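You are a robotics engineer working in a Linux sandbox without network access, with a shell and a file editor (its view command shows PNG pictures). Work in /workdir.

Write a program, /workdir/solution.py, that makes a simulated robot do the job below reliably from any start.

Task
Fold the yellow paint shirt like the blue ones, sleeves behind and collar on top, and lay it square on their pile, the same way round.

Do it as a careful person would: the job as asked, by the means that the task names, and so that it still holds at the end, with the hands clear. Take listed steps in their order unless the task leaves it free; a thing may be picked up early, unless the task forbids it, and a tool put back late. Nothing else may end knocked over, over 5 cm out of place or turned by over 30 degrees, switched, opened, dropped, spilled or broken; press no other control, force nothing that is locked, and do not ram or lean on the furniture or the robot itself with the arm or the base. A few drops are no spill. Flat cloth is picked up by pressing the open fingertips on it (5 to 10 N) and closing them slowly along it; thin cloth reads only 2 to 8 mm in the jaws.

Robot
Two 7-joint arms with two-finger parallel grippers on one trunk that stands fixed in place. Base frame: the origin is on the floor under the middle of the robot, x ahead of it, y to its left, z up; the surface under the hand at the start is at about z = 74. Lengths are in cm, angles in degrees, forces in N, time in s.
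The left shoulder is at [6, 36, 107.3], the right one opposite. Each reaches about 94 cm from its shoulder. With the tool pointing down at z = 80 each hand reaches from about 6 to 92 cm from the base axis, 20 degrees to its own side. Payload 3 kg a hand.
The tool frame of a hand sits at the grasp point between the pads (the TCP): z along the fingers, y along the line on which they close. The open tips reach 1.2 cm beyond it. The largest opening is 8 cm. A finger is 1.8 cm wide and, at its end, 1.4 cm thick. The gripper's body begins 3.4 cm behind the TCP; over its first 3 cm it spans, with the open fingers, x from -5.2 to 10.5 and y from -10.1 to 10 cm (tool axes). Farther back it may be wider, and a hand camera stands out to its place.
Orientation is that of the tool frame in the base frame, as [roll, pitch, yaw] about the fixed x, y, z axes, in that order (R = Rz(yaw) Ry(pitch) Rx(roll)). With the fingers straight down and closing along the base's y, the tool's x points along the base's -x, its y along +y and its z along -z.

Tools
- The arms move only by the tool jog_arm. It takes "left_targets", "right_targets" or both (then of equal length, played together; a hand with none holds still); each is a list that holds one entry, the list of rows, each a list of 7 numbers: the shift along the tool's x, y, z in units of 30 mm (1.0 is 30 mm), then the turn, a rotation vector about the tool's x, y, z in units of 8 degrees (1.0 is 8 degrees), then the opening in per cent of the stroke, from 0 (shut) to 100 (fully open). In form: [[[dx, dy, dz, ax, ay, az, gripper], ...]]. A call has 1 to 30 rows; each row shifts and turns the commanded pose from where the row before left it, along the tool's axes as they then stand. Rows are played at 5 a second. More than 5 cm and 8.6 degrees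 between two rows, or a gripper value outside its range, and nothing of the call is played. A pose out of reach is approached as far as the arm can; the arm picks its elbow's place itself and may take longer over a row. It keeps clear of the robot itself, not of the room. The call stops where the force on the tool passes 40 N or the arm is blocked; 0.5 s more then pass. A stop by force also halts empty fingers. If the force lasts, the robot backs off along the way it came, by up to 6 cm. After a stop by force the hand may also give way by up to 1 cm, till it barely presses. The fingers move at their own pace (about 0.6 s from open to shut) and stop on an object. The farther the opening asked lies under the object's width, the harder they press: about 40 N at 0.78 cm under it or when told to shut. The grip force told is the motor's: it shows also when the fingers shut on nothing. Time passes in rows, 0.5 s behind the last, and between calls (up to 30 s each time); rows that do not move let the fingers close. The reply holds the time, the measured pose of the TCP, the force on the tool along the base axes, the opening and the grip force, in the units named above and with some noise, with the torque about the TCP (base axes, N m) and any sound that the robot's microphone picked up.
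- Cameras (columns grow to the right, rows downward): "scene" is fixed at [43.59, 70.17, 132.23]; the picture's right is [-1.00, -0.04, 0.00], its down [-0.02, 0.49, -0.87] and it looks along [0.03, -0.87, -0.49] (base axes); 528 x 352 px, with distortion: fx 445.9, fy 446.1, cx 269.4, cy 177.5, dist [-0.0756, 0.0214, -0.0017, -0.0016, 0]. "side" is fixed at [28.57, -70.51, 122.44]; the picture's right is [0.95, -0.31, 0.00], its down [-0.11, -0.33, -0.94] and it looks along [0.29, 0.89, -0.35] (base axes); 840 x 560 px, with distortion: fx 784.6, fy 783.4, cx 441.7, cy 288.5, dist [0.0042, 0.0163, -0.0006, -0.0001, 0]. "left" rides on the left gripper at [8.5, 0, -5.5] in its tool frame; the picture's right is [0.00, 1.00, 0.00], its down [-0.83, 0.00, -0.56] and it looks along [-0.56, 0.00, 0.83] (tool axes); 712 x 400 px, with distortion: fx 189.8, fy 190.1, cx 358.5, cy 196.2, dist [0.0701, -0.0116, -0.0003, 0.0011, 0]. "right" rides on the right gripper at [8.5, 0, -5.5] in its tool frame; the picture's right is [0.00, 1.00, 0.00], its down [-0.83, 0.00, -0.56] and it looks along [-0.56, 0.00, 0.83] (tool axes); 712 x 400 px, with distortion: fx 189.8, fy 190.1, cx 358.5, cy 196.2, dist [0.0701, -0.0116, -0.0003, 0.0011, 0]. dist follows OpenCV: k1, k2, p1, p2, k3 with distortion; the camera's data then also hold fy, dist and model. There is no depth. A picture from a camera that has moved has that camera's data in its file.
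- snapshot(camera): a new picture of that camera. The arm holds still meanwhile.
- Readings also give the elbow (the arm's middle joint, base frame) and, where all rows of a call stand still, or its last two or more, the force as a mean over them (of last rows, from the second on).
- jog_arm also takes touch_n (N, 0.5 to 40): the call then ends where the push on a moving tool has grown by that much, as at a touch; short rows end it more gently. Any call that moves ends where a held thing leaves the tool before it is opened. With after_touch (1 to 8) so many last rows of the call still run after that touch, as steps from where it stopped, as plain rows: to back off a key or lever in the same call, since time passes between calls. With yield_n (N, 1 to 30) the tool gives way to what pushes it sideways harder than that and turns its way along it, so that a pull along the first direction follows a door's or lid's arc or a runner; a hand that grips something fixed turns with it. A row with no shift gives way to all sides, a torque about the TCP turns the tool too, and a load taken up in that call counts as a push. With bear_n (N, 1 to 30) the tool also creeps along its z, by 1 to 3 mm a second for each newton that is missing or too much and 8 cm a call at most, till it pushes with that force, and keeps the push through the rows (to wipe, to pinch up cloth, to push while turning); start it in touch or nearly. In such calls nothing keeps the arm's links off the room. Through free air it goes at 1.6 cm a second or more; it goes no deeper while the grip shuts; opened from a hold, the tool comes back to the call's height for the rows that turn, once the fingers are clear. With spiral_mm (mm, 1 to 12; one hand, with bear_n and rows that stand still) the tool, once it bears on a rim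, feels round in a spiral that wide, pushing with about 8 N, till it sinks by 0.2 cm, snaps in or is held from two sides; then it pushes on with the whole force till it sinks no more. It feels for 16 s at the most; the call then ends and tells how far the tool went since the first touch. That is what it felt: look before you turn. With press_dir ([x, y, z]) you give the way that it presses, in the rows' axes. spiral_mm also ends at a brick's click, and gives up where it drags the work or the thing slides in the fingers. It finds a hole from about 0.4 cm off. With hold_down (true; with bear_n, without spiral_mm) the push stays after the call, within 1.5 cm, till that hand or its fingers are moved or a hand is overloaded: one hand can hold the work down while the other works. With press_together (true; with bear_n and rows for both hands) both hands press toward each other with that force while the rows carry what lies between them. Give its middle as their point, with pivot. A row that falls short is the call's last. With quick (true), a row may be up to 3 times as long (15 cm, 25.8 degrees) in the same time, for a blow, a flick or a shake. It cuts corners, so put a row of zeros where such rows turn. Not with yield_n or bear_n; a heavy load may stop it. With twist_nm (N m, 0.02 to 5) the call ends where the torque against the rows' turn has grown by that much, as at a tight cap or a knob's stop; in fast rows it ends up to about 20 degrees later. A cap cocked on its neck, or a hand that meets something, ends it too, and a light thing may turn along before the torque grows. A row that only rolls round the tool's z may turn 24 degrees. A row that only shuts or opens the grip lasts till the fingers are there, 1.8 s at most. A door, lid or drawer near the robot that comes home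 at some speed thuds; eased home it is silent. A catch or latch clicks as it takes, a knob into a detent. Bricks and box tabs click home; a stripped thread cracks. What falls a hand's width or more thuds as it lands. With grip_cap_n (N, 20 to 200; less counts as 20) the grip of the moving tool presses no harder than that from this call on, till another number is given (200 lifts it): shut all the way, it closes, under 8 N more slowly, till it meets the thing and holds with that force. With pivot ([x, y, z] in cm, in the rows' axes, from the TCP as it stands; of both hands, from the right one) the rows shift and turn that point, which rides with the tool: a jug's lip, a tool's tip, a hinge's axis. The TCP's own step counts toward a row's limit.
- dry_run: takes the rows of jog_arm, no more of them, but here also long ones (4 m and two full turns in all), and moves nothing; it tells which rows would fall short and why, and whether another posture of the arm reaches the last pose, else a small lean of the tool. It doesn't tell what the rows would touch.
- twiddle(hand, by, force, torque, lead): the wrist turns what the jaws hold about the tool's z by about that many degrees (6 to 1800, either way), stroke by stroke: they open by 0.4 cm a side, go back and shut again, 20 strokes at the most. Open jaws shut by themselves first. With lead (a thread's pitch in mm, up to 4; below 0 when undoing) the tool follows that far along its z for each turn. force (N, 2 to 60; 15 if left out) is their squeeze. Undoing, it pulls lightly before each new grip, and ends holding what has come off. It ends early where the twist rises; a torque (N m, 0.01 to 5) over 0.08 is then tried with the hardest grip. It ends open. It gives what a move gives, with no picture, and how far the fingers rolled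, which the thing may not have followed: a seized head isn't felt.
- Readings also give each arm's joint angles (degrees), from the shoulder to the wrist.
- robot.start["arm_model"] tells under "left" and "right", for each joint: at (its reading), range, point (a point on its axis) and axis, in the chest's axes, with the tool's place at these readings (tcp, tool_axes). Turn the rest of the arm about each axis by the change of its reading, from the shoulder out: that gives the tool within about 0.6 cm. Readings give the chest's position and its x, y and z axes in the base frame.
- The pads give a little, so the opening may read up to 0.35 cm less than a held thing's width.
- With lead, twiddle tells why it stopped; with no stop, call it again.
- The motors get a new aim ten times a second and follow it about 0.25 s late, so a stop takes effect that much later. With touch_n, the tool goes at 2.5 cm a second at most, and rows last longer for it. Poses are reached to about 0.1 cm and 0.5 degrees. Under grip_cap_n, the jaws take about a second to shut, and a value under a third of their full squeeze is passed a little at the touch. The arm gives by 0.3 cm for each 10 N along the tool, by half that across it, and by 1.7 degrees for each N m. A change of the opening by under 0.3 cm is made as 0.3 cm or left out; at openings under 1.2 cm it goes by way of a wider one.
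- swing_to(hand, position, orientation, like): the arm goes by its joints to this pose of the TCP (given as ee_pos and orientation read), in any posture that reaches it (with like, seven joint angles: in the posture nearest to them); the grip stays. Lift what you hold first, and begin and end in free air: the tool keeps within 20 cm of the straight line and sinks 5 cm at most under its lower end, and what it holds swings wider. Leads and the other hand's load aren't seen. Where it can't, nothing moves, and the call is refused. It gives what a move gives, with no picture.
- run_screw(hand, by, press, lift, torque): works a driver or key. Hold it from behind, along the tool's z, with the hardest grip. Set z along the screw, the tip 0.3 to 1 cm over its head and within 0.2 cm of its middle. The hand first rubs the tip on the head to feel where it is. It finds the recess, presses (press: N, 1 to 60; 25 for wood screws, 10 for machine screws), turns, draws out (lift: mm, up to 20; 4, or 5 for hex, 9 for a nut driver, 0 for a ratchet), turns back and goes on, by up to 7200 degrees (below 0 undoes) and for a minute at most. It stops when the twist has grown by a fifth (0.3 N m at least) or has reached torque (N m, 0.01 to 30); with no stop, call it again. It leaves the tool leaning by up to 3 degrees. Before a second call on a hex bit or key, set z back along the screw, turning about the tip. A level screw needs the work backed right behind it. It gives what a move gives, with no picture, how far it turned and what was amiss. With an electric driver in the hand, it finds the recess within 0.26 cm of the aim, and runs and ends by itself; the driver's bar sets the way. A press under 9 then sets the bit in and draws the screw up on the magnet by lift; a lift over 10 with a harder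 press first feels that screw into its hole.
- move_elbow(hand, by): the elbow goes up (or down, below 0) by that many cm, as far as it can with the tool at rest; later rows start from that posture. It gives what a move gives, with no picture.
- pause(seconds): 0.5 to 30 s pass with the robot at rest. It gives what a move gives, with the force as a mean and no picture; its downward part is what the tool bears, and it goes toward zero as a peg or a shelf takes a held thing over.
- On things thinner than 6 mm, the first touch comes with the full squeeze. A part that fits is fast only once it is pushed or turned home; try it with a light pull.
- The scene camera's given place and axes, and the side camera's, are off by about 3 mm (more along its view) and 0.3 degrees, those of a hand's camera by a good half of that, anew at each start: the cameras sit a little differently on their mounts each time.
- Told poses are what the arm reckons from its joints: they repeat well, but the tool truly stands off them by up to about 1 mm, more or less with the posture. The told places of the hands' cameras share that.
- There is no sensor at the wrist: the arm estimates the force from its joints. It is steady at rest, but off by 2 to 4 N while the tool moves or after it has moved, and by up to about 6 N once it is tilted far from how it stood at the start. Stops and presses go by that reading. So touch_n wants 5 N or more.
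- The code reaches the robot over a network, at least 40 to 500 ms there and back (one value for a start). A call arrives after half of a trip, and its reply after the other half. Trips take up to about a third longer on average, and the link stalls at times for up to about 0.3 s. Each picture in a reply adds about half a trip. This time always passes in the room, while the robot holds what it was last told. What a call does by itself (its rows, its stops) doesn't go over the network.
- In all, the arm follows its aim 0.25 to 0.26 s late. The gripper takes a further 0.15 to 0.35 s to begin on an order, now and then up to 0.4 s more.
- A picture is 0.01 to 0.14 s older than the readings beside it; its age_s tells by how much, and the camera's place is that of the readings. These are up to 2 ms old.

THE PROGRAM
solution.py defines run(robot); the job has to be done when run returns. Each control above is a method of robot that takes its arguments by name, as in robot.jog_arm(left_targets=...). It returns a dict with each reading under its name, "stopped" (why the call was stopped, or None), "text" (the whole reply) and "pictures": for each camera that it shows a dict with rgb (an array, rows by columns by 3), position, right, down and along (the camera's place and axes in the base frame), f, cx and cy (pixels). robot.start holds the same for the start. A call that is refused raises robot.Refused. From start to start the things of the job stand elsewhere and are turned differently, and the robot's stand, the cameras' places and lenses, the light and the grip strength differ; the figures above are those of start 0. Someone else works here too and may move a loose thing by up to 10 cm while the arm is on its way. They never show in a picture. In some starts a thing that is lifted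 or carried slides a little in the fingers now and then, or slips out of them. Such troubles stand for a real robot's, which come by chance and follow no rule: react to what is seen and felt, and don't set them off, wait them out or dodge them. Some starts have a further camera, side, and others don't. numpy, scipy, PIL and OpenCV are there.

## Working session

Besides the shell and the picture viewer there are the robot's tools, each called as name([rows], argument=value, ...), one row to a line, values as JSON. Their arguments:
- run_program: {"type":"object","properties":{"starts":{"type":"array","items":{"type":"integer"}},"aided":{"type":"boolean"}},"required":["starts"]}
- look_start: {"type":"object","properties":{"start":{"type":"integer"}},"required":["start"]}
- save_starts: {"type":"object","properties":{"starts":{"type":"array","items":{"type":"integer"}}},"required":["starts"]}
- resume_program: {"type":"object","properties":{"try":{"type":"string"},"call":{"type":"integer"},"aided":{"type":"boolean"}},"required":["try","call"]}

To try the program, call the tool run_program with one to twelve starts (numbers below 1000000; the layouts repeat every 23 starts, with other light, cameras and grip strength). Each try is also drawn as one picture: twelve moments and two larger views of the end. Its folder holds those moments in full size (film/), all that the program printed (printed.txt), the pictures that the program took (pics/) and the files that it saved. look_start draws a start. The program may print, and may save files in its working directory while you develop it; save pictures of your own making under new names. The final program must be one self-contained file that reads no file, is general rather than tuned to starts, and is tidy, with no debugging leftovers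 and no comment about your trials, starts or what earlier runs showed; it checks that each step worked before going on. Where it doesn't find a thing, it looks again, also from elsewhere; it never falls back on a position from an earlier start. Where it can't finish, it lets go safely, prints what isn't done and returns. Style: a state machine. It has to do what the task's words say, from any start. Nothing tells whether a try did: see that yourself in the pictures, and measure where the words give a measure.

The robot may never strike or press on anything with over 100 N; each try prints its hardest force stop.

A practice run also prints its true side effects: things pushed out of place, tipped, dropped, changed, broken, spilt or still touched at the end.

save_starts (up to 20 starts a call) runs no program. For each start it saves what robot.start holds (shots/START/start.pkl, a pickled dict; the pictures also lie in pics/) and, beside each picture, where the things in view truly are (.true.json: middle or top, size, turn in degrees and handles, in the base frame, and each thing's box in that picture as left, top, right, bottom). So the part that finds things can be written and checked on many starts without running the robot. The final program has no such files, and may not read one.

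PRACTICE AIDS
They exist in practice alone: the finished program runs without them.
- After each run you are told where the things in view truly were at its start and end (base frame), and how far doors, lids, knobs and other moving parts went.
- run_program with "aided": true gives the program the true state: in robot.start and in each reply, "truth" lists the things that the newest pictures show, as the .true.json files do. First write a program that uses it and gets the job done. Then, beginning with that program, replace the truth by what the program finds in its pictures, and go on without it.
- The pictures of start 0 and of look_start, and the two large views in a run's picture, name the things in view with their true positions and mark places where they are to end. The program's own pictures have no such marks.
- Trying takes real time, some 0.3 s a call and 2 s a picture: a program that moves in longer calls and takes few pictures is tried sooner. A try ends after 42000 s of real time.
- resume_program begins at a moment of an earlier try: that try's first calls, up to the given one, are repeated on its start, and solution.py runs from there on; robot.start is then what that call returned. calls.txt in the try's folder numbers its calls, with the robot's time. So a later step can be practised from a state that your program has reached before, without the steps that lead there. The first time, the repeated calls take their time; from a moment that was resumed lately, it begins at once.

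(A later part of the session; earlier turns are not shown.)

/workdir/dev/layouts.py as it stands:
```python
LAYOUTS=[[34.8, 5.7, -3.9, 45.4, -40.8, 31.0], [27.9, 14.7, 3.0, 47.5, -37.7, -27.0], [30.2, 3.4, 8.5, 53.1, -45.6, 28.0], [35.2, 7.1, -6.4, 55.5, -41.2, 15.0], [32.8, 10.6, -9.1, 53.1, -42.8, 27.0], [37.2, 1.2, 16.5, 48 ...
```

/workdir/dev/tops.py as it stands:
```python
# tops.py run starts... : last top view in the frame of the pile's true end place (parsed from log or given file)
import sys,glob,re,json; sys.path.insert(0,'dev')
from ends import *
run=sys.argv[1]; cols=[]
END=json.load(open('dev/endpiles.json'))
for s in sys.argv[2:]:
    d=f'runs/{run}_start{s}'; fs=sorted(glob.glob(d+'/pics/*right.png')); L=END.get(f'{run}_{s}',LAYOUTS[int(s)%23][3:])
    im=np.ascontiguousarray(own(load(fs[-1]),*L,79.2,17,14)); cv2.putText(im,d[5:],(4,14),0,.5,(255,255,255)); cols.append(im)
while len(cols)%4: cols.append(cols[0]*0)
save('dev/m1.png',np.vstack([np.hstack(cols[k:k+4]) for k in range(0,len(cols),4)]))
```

View /workdir/dev/m1.png

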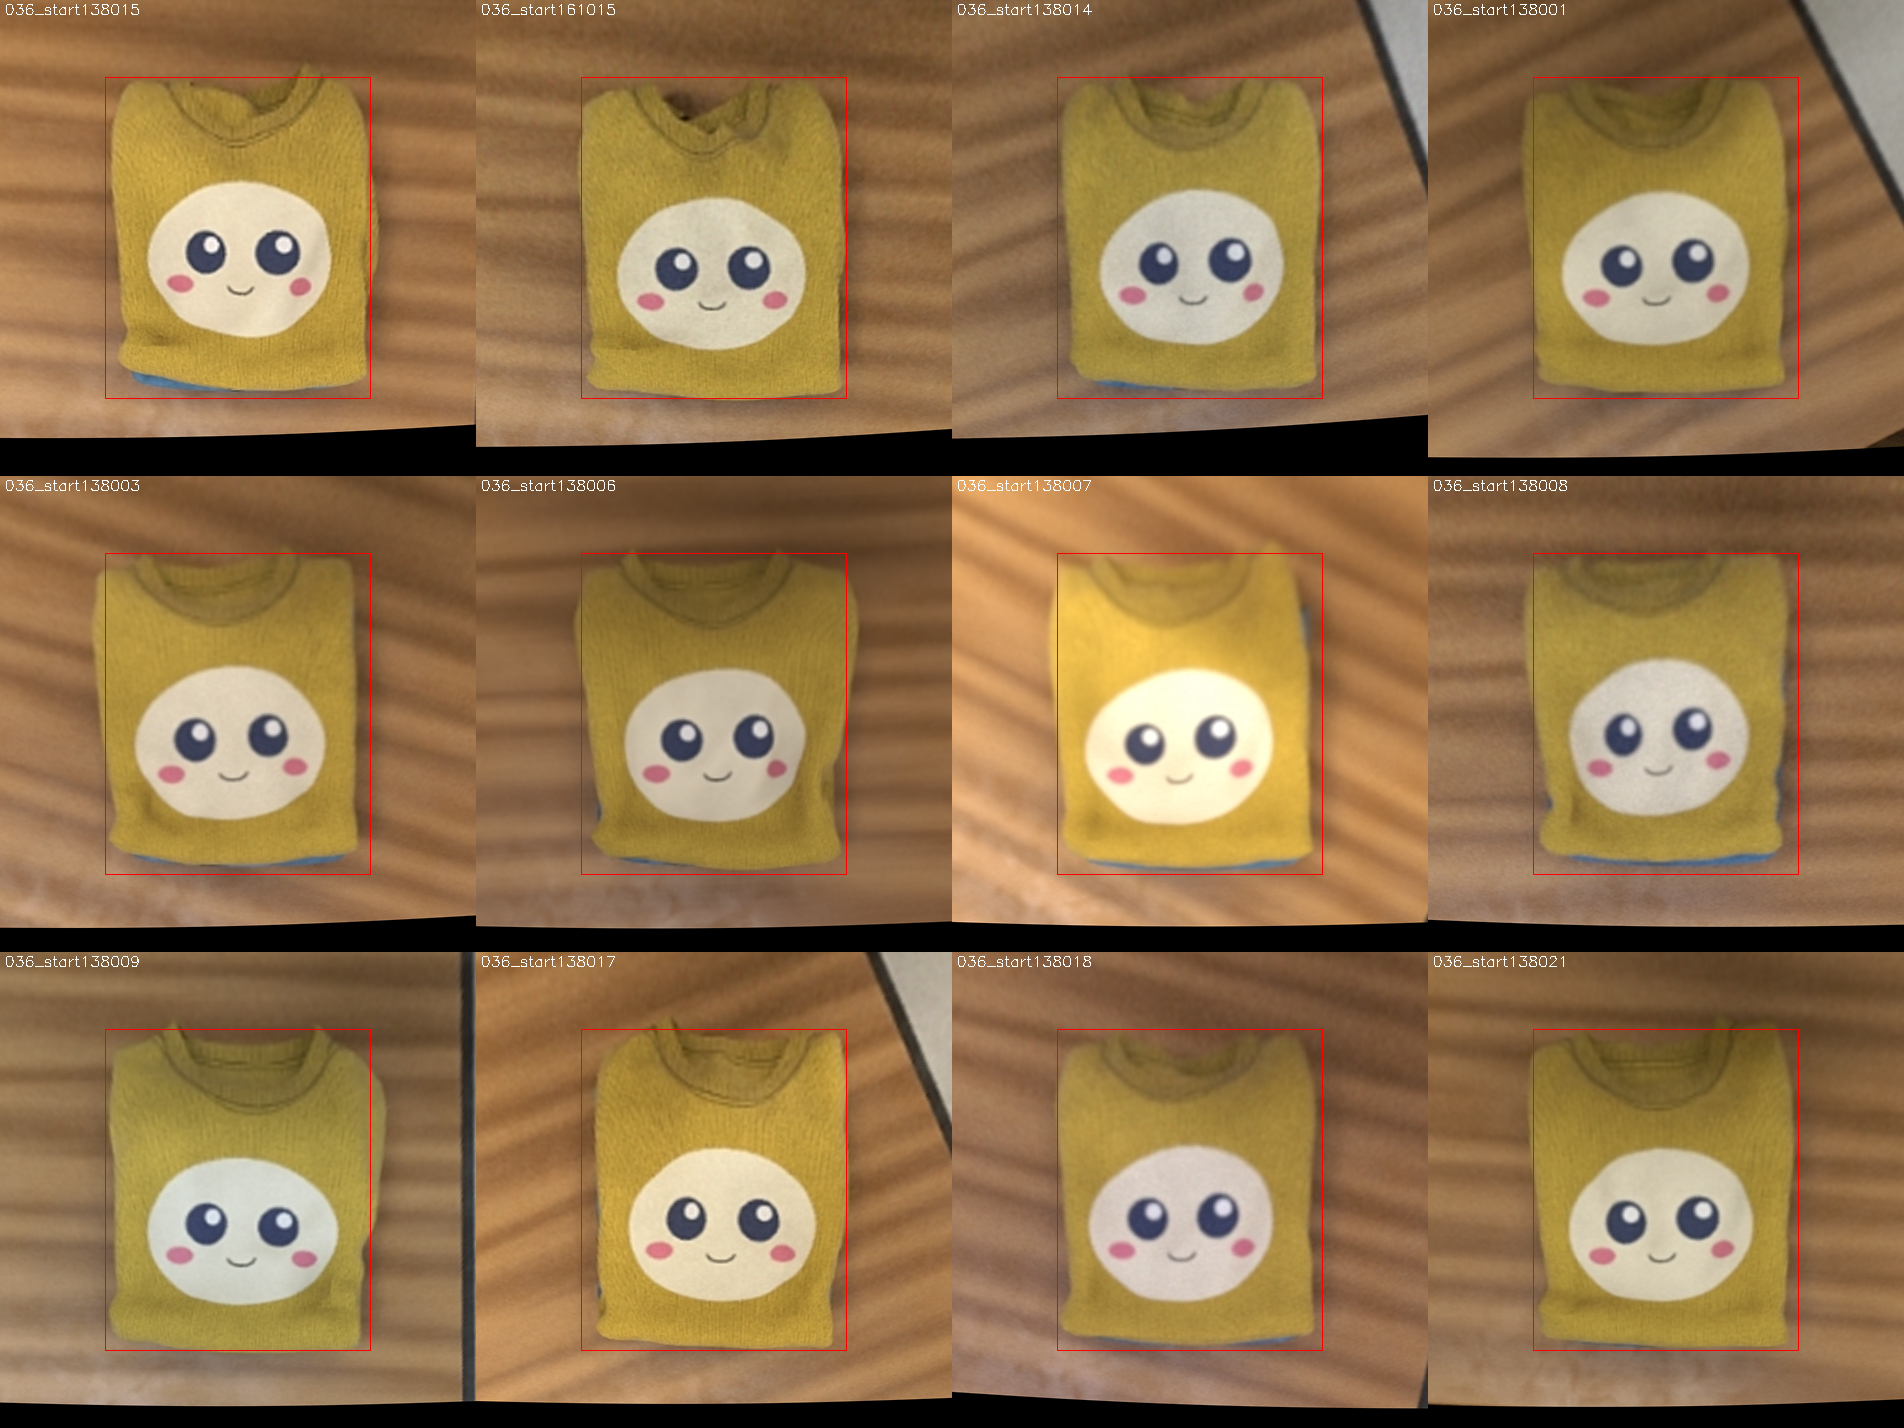

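```bash
cd /workdir && cmp solution.py dev/final_b.py && wc solution.py && ls tries 2>/dev/null | tail -5; ls
```

```text
  962  5088 42378 solution.py
__pycache__
dev
pics
runs
shots
solution.py
src
start0
```

run_program(starts=[230000,230002,230004,230005,230010,230011,230012,230013,230016,230019,230020,230022])

```text
start 230000: the program ran to its end; ended at 73 s after 37 calls; force stops 0; side effects: none; picture: runs/037_start230000/film.png
truly, at the start (base frame, cm): yellow paint shirt middle [57.9, 4.1, 74.2], its own corners (two of the hem, then the upper outer ends) [[35.9, 22.3, 74.2], [33.7, -11.0, 74.2], [67.6, -21.9, 74.3], [71.1, 28.5, 74.3]], the middle of its top edge [78.1, 2.7, 74.2], 100% lying open; folded blue paint shirt middle [45.4, -40.8, 77.1], turned -59.0 degrees; folded blue paint shirt middle [45.9, -40.3, 75.0], turned -61.0 degrees
truly, at the end (base frame, cm): yellow paint shirt middle [45.3, -41.0, 79.9], its own corners (two of the hem, then the upper outer ends) [[49.7, -36.4, 79.4], [50.1, -39.0, 79.4], [49.7, -40.8, 79.2], [52.8, -42.5, 81.4]], the middle of its top edge [55.9, -35.3, 77.9], 27% lying open; folded blue paint shirt middle [45.4, -40.8, 77.1], turned -59.0 degrees; folded blue paint shirt middle [45.9, -40.3, 75.0], turned -61.0 degrees
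The folded shirt measures 20.9 by 17.8 cm at (46.0, -40.3) at 31.5 degrees; the pile is at (45.5, -40.6) at 31.0 degrees.
Done: the yellow shirt lies folded on the pile.

start 230002: the program ran to its end; ended at 71 s after 34 calls; force stops 0; side effects: none; picture: runs/037_start230002/film.png
truly, at the start (base frame, cm): yellow paint shirt middle [53.1, 6.8, 74.2], its own corners (two of the hem, then the upper outer ends) [[27.8, 19.9, 74.2], [32.6, -13.0, 74.2], [68.1, -16.5, 74.3], [60.8, 33.4, 74.3]], the middle of its top edge [73.2, 9.8, 74.2], 100% lying open; folded blue paint shirt middle [53.1, -45.6, 77.1], turned -62.0 degrees; folded blue paint shirt middle [53.8, -45.1, 75.0], turned -64.0 degrees
truly, at the end (base frame, cm): yellow paint shirt middle [52.9, -46.1, 79.9], its own corners (two of the hem, then the upper outer ends) [[58.1, -39.8, 79.0], [57.9, -45.4, 78.6], [56.8, -45.6, 79.2], [60.3, -48.2, 81.2]], the middle of its top edge [63.4, -40.5, 78.3], 27% lying open; folded blue paint shirt middle [53.1, -45.6, 77.1], turned -62.0 degrees; folded blue paint shirt middle [53.8, -45.1, 75.0], turned -64.0 degrees
truly, parts that move: door lever turns from 0 (shut) to 40 (open) degrees: -0 at the start, -0 to -0 on the way, -0 at the end
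The folded shirt measures 21.3 by 17.8 cm at (53.4, -45.6) at 28.6 degrees; the pile is at (53.2, -45.7) at 26.6 degrees.
Done: the yellow shirt lies folded on the pile.

start 230004: the program ran to its end; ended at 82 s after 37 calls; force stops 0; side effects: none; picture: runs/037_start230004/film.png
truly, at the start (base frame, cm): yellow paint shirt middle [55.7, 6.9, 74.2], its own corners (two of the hem, then the upper outer ends) [[35.4, 27.0, 74.2], [30.2, -5.9, 74.2], [63.1, -19.8, 74.3], [71.0, 30.0, 74.3]], the middle of its top edge [75.7, 3.7, 74.2], 100% lying open; folded blue paint shirt middle [53.1, -42.8, 77.1], turned -63.0 degrees; folded blue paint shirt middle [53.7, -42.3, 75.0], turned -66.0 degrees
truly, at the end (base frame, cm): yellow paint shirt middle [52.8, -43.2, 79.7], its own corners (two of the hem, then the upper outer ends) [[58.6, -38.6, 78.7], [59.6, -42.4, 79.1], [57.4, -42.0, 78.4], [59.3, -45.0, 81.3]], the middle of its top edge [61.4, -36.8, 78.7], 27% lying open; folded blue paint shirt middle [53.1, -42.8, 77.1], turned -63.0 degrees; folded blue paint shirt middle [53.7, -42.3, 75.0], turned -66.0 degrees
truly, parts that move: door lever turns from 0 (shut) to 40 (open) degrees: -0 at the start, -0 to -0 on the way, -0 at the end
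The folded shirt measures 21.6 by 18.2 cm at (53.3, -42.8) at 27.1 degrees; the pile is at (53.1, -42.6) at 26.1 degrees.
Done: the yellow shirt lies folded on the pile.

start 230005: the program ran to its end; ended at 92 s after 40 calls; force stops 0; side effects: none; picture: runs/037_start230005/film.png
truly, at the start (base frame, cm): yellow paint shirt middle [59.4, 7.8, 74.2], its own corners (two of the hem, then the upper outer ends) [[32.5, 17.2, 74.2], [41.9, -14.7, 74.2], [77.6, -13.1, 74.3], [63.2, 35.2, 74.3]], the middle of its top edge [78.8, 13.6, 74.2], 100% lying open; folded blue paint shirt middle [48.1, -35.0, 77.1], turned -117.0 degrees; folded blue paint shirt middle [49.0, -34.6, 75.0], turned -119.0 degrees
truly, at the end (base frame, cm): yellow paint shirt middle [47.4, -34.8, 79.7], its own corners (two of the hem, then the upper outer ends) [[55.8, -35.2, 78.7], [53.1, -39.2, 78.9], [53.0, -35.5, 78.7], [49.7, -41.3, 80.3]], the middle of its top edge [57.9, -39.9, 78.3], 28% lying open; folded blue paint shirt middle [48.1, -35.0, 77.1], turned -117.0 degrees; folded blue paint shirt middle [49.0, -34.6, 75.0], turned -119.0 degrees
truly, parts that move: door lever turns from 0 (shut) to 40 (open) degrees: -0 at the start, -0 to -0 on the way, -0 at the end
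The folded shirt measures 21.6 by 19.0 cm at (48.0, -35.3) at -31.1 degrees; the pile is at (48.3, -34.8) at -26.1 degrees.
The folded shirt measures 21.7 by 18.3 cm at (48.2, -35.1) at -30.1 degrees; the pile is at (48.3, -34.8) at -26.1 degrees.
Done: the yellow shirt lies folded on the pile.

start 230010: the program ran to its end; ended at 76 s after 34 calls; force stops 0; side effects: none; picture: runs/037_start230010/film.png
truly, at the start (base frame, cm): yellow paint shirt middle [51.3, -7.8, 74.2], its own corners (two of the hem, then the upper outer ends) [[28.6, 9.4, 74.2], [27.7, -23.8, 74.2], [62.1, -33.3, 74.3], [63.4, 17.1, 74.3]], the middle of its top edge [71.6, -8.3, 74.2], 100% lying open; folded blue paint shirt middle [43.3, -48.7, 77.1], turned -95.0 degrees; folded blue paint shirt middle [44.3, -48.9, 75.0], turned -98.0 degrees
truly, at the end (base frame, cm): yellow paint shirt middle [42.7, -49.3, 79.8], its own corners (two of the hem, then the upper outer ends) [[50.5, -47.2, 78.6], [47.3, -50.5, 79.7], [46.6, -50.5, 78.6], [47.1, -55.2, 81.0]], the middle of its top edge [54.4, -51.5, 78.2], 27% lying open; folded blue paint shirt middle [43.3, -48.7, 77.1], turned -95.0 degrees; folded blue paint shirt middle [44.3, -48.9, 75.0], turned -98.0 degrees
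The folded shirt measures 21.5 by 17.9 cm at (43.4, -49.4) at -7.3 degrees; the pile is at (43.3, -48.4) at -3.3 degrees.
Done: the yellow shirt lies folded on the pile.

start 230011: the program ran to its end; ended at 74 s after 37 calls; force stops 0; side effects: none; picture: runs/037_start230011/film.png
truly, at the start (base frame, cm): yellow paint shirt middle [54.7, 6.6, 74.2], its own corners (two of the hem, then the upper outer ends) [[35.6, 27.8, 74.2], [28.5, -4.7, 74.2], [60.5, -20.5, 74.3], [71.3, 28.8, 74.3]], the middle of its top edge [74.5, 2.3, 74.2], 100% lying open; folded blue paint shirt middle [50.0, -44.2, 77.1], turned -100.0 degrees; folded blue paint shirt middle [51.0, -44.4, 75.0], turned -102.0 degrees
truly, at the end (base frame, cm): yellow paint shirt middle [49.2, -43.5, 80.0], its own corners (two of the hem, then the upper outer ends) [[55.2, -41.1, 78.8], [55.6, -47.6, 78.7], [53.9, -45.2, 78.6], [53.9, -49.4, 81.4]], the middle of its top edge [59.2, -44.1, 78.3], 25% lying open; folded blue paint shirt middle [50.0, -44.2, 77.1], turned -100.0 degrees; folded blue paint shirt middle [51.0, -44.4, 75.0], turned -102.0 degrees
truly, parts that move: door lever turns from 0 (shut) to 40 (open) degrees: -0 at the start, -0 to -0 on the way, -0 at the end
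The folded shirt measures 21.2 by 17.2 cm at (49.7, -43.5) at -7.2 degrees; the pile is at (50.0, -44.0) at -9.7 degrees.
Done: the yellow shirt lies folded on the pile.

start 230012: the program ran to its end; ended at 68 s after 37 calls; force stops 0; side effects: none; picture: runs/037_start230012/film.png
truly, at the start (base frame, cm): yellow paint shirt middle [53.8, 3.7, 74.2], its own corners (two of the hem, then the upper outer ends) [[32.3, 22.4, 74.2], [29.2, -10.7, 74.2], [62.9, -22.5, 74.3], [67.6, 27.7, 74.3]], the middle of its top edge [74.0, 1.8, 74.2], 100% lying open; folded blue paint shirt middle [45.1, -36.7, 77.1], turned -100.0 degrees; folded blue paint shirt middle [46.1, -37.0, 75.0], turned -103.0 degrees
truly, at the end (base frame, cm): yellow paint shirt middle [44.4, -36.7, 79.7], its own corners (two of the hem, then the upper outer ends) [[51.7, -36.2, 78.6], [50.7, -38.8, 79.8], [49.5, -35.2, 78.6], [49.1, -42.5, 80.5]], the middle of its top edge [56.0, -38.4, 78.3], 28% lying open; folded blue paint shirt middle [45.1, -36.7, 77.1], turned -100.0 degrees; folded blue paint shirt middle [46.1, -37.0, 75.0], turned -103.0 degrees
truly, parts that move: door lever turns from 0 (shut) to 40 (open) degrees: -0 at the start, -0 to -0 on the way, -0 at the end
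The folded shirt measures 21.6 by 18.3 cm at (45.1, -36.5) at -13.2 degrees; the pile is at (45.1, -36.2) at -7.7 degrees.
Done: the yellow shirt lies folded on the pile.

start 230013: the program ran to its end; ended at 77 s after 37 calls; force stops 0; side effects: none; picture: runs/037_start230013/film.png
truly, at the start (base frame, cm): yellow paint shirt middle [52.2, 3.5, 74.2], its own corners (two of the hem, then the upper outer ends) [[28.5, 19.4, 74.2], [29.6, -13.8, 74.2], [64.5, -21.3, 74.3], [62.9, 29.1, 74.3]], the middle of its top edge [72.5, 4.2, 74.2], 100% lying open; folded blue paint shirt middle [51.4, -38.4, 77.1], turned -89.0 degrees; folded blue paint shirt middle [52.5, -38.1, 75.0], turned -92.0 degrees
truly, at the end (base frame, cm): yellow paint shirt middle [50.9, -38.6, 79.7], its own corners (two of the hem, then the upper outer ends) [[57.5, -37.7, 79.6], [56.3, -41.8, 78.9], [56.2, -42.1, 79.3], [55.7, -44.2, 81.3]], the middle of its top edge [62.4, -37.0, 78.3], 27% lying open; folded blue paint shirt middle [51.4, -38.4, 77.1], turned -89.0 degrees; folded blue paint shirt middle [52.5, -38.1, 75.0], turned -92.0 degrees
truly, parts that move: door lever turns from 0 (shut) to 40 (open) degrees: -0 at the start, -0 to -0 on the way, -0 at the end
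The folded shirt measures 21.4 by 18.3 cm at (51.4, -38.3) at 1.6 degrees; the pile is at (51.5, -38.2) at 1.6 degrees.
Done: the yellow shirt lies folded on the pile.

start 230016: the program ran to its end; ended at 75 s after 34 calls; force stops 0; side effects: none; picture: runs/037_start230016/film.png
truly, at the start (base frame, cm): yellow paint shirt middle [50.7, 1.7, 74.2], its own corners (two of the hem, then the upper outer ends) [[27.0, 17.6, 74.2], [28.1, -15.7, 74.2], [63.0, -23.1, 74.3], [60.9, 27.1, 74.3]], the middle of its top edge [70.9, 2.4, 74.2], 100% lying open; folded blue paint shirt middle [53.8, -41.3, 77.1], turned -64.0 degrees; folded blue paint shirt middle [54.5, -40.7, 75.0], turned -67.0 degrees
truly, at the end (base frame, cm): yellow paint shirt middle [53.7, -41.5, 79.9], its own corners (two of the hem, then the upper outer ends) [[58.3, -35.9, 79.2], [58.9, -41.1, 79.7], [58.8, -40.6, 78.3], [60.8, -43.6, 81.0]], the middle of its top edge [64.2, -36.4, 78.0], 28% lying open; folded blue paint shirt middle [53.8, -41.3, 77.1], turned -64.0 degrees; folded blue paint shirt middle [54.5, -40.7, 75.0], turned -67.0 degrees
The folded shirt measures 21.9 by 18.5 cm at (54.5, -41.0) at 24.4 degrees; the pile is at (53.8, -41.2) at 24.9 degrees.
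Done: the yellow shirt lies folded on the pile.

start 230019: the program ran to its end; ended at 72 s after 37 calls; force stops 0; side effects: none; picture: runs/037_start230019/film.png
truly, at the start (base frame, cm): yellow paint shirt middle [57.3, 11.0, 74.2], its own corners (two of the hem, then the upper outer ends) [[33.4, 26.6, 74.2], [35.0, -6.7, 74.2], [70.0, -13.6, 74.3], [67.6, 36.8, 74.3]], the middle of its top edge [77.6, 12.0, 74.2], 100% lying open; folded blue paint shirt middle [52.8, -39.5, 77.1], turned -108.0 degrees; folded blue paint shirt middle [53.7, -39.3, 75.0], turned -110.0 degrees
truly, at the end (base frame, cm): yellow paint shirt middle [52.1, -39.2, 79.7], its own corners (two of the hem, then the upper outer ends) [[63.7, -35.0, 78.3], [56.1, -42.2, 78.7], [55.5, -42.9, 79.1], [54.1, -47.0, 81.5]], the middle of its top edge [63.1, -44.0, 78.3], 28% lying open; folded blue paint shirt middle [52.8, -39.5, 77.1], turned -108.0 degrees; folded blue paint shirt middle [53.7, -39.3, 75.0], turned -110.0 degrees
truly, parts that move: door lever turns from 0 (shut) to 40 (open) degrees: -0 at the start, -0 to -0 on the way, -0 at the end
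The folded shirt measures 21.7 by 18.6 cm at (53.1, -38.9) at -16.6 degrees; the pile is at (52.8, -39.3) at -17.1 degrees.
Done: the yellow shirt lies folded on the pile.

start 230020: the program ran to its end; ended at 69 s after 37 calls; force stops 0; side effects: none; picture: runs/037_start230020/film.png
truly, at the start (base frame, cm): yellow paint shirt middle [53.5, 7.8, 74.2], its own corners (two of the hem, then the upper outer ends) [[33.3, 28.0, 74.2], [28.0, -4.9, 74.2], [60.8, -18.9, 74.3], [68.9, 30.9, 74.3]], the middle of its top edge [73.5, 4.6, 74.2], 100% lying open; folded blue paint shirt middle [42.6, -40.3, 77.1], turned -75.0 degrees; folded blue paint shirt middle [43.6, -39.1, 75.0], turned -78.0 degrees
truly, at the end (base frame, cm): yellow paint shirt middle [41.7, -40.5, 79.6], its own corners (two of the hem, then the upper outer ends) [[47.5, -36.8, 78.5], [48.0, -38.9, 79.1], [46.8, -39.3, 79.3], [47.8, -45.2, 80.0]], the middle of its top edge [52.8, -37.2, 78.3], 27% lying open; folded blue paint shirt middle [42.6, -40.3, 77.1], turned -75.0 degrees; folded blue paint shirt middle [43.6, -39.1, 75.0], turned -78.0 degrees
The folded shirt measures 21.9 by 18.1 cm at (42.4, -40.5) at 15.7 degrees; the pile is at (42.6, -40.0) at 16.2 degrees.
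Done: the yellow shirt lies folded on the pile.

start 230022: the program ran to its end; ended at 67 s after 37 calls; force stops 0; side effects: none; picture: runs/037_start230022/film.png
truly, at the start (base frame, cm): yellow paint shirt middle [57.1, 7.4, 74.2], its own corners (two of the hem, then the upper outer ends) [[31.2, 19.3, 74.2], [37.6, -13.4, 74.2], [73.3, -15.1, 74.3], [63.4, 34.4, 74.3]], the middle of its top edge [77.0, 11.4, 74.2], 100% lying open; folded blue paint shirt middle [51.5, -39.3, 77.1], turned -110.0 degrees; folded blue paint shirt middle [52.4, -38.9, 75.0], turned -113.0 degrees
truly, at the end (base frame, cm): yellow paint shirt middle [50.7, -39.4, 79.7], its own corners (two of the hem, then the upper outer ends) [[56.8, -39.9, 78.3], [56.0, -42.6, 79.1], [56.1, -40.2, 78.5], [53.3, -46.6, 80.3]], the middle of its top edge [61.8, -42.9, 78.3], 28% lying open; folded blue paint shirt middle [51.5, -39.3, 77.1], turned -110.0 degrees; folded blue paint shirt middle [52.4, -38.9, 75.0], turned -113.0 degrees
truly, parts that move: door lever turns from 0 (shut) to 40 (open) degrees: -0 at the start, -0 to -0 on the way, -0 at the end
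The folded shirt measures 21.4 by 18.2 cm at (51.4, -40.0) at -23.1 degrees; the pile is at (51.7, -39.5) at -20.6 degrees.
Done: the yellow shirt lies folded on the pile.
```

```bash
cd /workdir && python3 dev/meas.py '037_*' && python3 dev/tops.py 037 230000 230002 230004 230005 230010 230011 230012 230013 230016 230019 230020 230022; sed -n 1,80p dev/meas.py
```

```text
037_start230000   L0  size 21.6 x 18.5  fold w 17.9 shoulder w 18.2 skew  0.5 worst edge 1.6 fill 0.99  edges near/right/far/left [ 1.6  0.3  0.2 -0. ]
037_start230002   L2  size 22.2 x 18.7  fold w 17.7 shoulder w 18.5 skew  0.5 worst edge 0.9 fill 0.99  edges near/right/far/left [ 0.9 -0.1  0.1 -0.3]
037_start230004   L4  size 22.2 x 18.9  fold w 17.8 shoulder w 18.9 skew  1.5 worst edge 0.6 fill 0.97  edges near/right/far/left [ 0.6  0.  -0.  -0. ]
037_start230005   L5  size 22.8 x 19.2  fold w 17.4 shoulder w 19.1 skew -0.5 worst edge 0.4 fill 0.97  edges near/right/far/left [ 0.3 -0.4  0.2 -0.1]
037_start230010   L10 size 22.0 x 18.2  fold w 17.9 shoulder w 17.9 skew -1.0 worst edge 1.0 fill 0.99  edges near/right/far/left [ 0.6 -0.3 -0.3 -1. ]
037_start230011   L11 size 22.1 x 18.0  fold w 16.7 shoulder w 17.6 skew  3.5 worst edge 1.2 fill 0.98  edges near/right/far/left [ 0.2  1.2 -0.6  0.3]
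037_start230012   L12 size 22.8 x 19.2  fold w 16.9 shoulder w 19.2 skew -2.5 worst edge 0.2 fill 0.96  edges near/right/far/left [ 0.2 -0.2  0.1  0. ]
037_start230013   L13 size 22.4 x 18.9  fold w 17.5 shoulder w 18.7 skew  3.0 worst edge 0.5 fill 0.97  edges near/right/far/left [ 0.5 -0.1 -0.1 -0. ]
037_start230016   L16 size 22.6 x 19.3  fold w 17.8 shoulder w 19.3 skew -0.5 worst edge 1.1 fill 0.98  edges near/right/far/left [ 1.1 -0.5  0.9 -0. ]
037_start230019   L19 size 22.7 x 19.6  fold w 17.5 shoulder w 19.6 skew -0.5 worst edge 1.3 fill 0.95  edges near/right/far/left [0.4 0.6 0.2 1.3]
037_start230020   L20 size 22.9 x 18.9  fold w 17.4 shoulder w 18.9 skew -0.5 worst edge 0.2 fill 0.97  edges near/right/far/left [-0.2 -0.2 -0.2 -0.2]
037_start230022   L22 size 22.5 x 18.9  fold w 17.3 shoulder w 18.9 skew -3.5 worst edge 1.0 fill 0.97  edges near/right/far/left [ 0.4 -1.   0.  -1. ]
mean [22.39 18.86 17.49 18.73  0.    0.83  0.97] sd [0.38 0.44 0.38 0.56 1.93 0.43 0.01]
# meas.py runs... : full extents of the laid shirt in the true pile's frame, from the last top view
import sys,glob,json,re; sys.path.insert(0,'dev'); sys.path.insert(0,'.')
from vis import load
import numpy as np
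ns={}; exec(''.join(open(f'src/{n}.py').read() for n in ('a_geometry','b_vision')),ns); globals().update({k:v for k,v in ns.items() if not k.startswith('__')})
exec(open('dev/layouts.py').read()); END=json.load(open('dev/endpiles.json'))
R=[]
for d in sorted(sum([glob.glob(f'runs/{r}') for r in sys.argv[1:]],[])):
    run,s=re.findall(r'\d+',d)[:2]; L=END.get(f'{run}_{s}',LAYOUTS[int(s)%23][3:]); pile=Place(*L)
    p=load(sorted(glob.glob(d+'/pics/*right.png'))[-1]); v=TopView(p,tint_of(p) or Tint(),79.5)
    m=largest(v.yellow); q=pile.local(MAP_GRID[m]); lo,hi=q.min(0)-.1,q.max(0)+.1
    w=lambda a,b:np.ptp(q[(q[:,0]>a)&(q[:,0]<b),1])+.2
    k=find_packet([v],pile.heading); e=np.r_[lo,hi]-[-11.45,-9.45,11.45,9.45]
    R.append([*(hi-lo),w(-9,-5),w(4,10),k.place.heading-pile.heading,np.abs(e).max(),k.fill])
    print(d[5:].ljust(17),'L%-2d size %.1f x %.1f  fold w %.1f shoulder w %.1f skew %4.1f worst edge %.1f fill %.2f'%(int(s)%23,*R[-1]),' edges near/right/far/left',np.round(e,1))
print('mean',np.round(np.mean(R,0),2),'sd',np.round(np.std(R,0),2))
```

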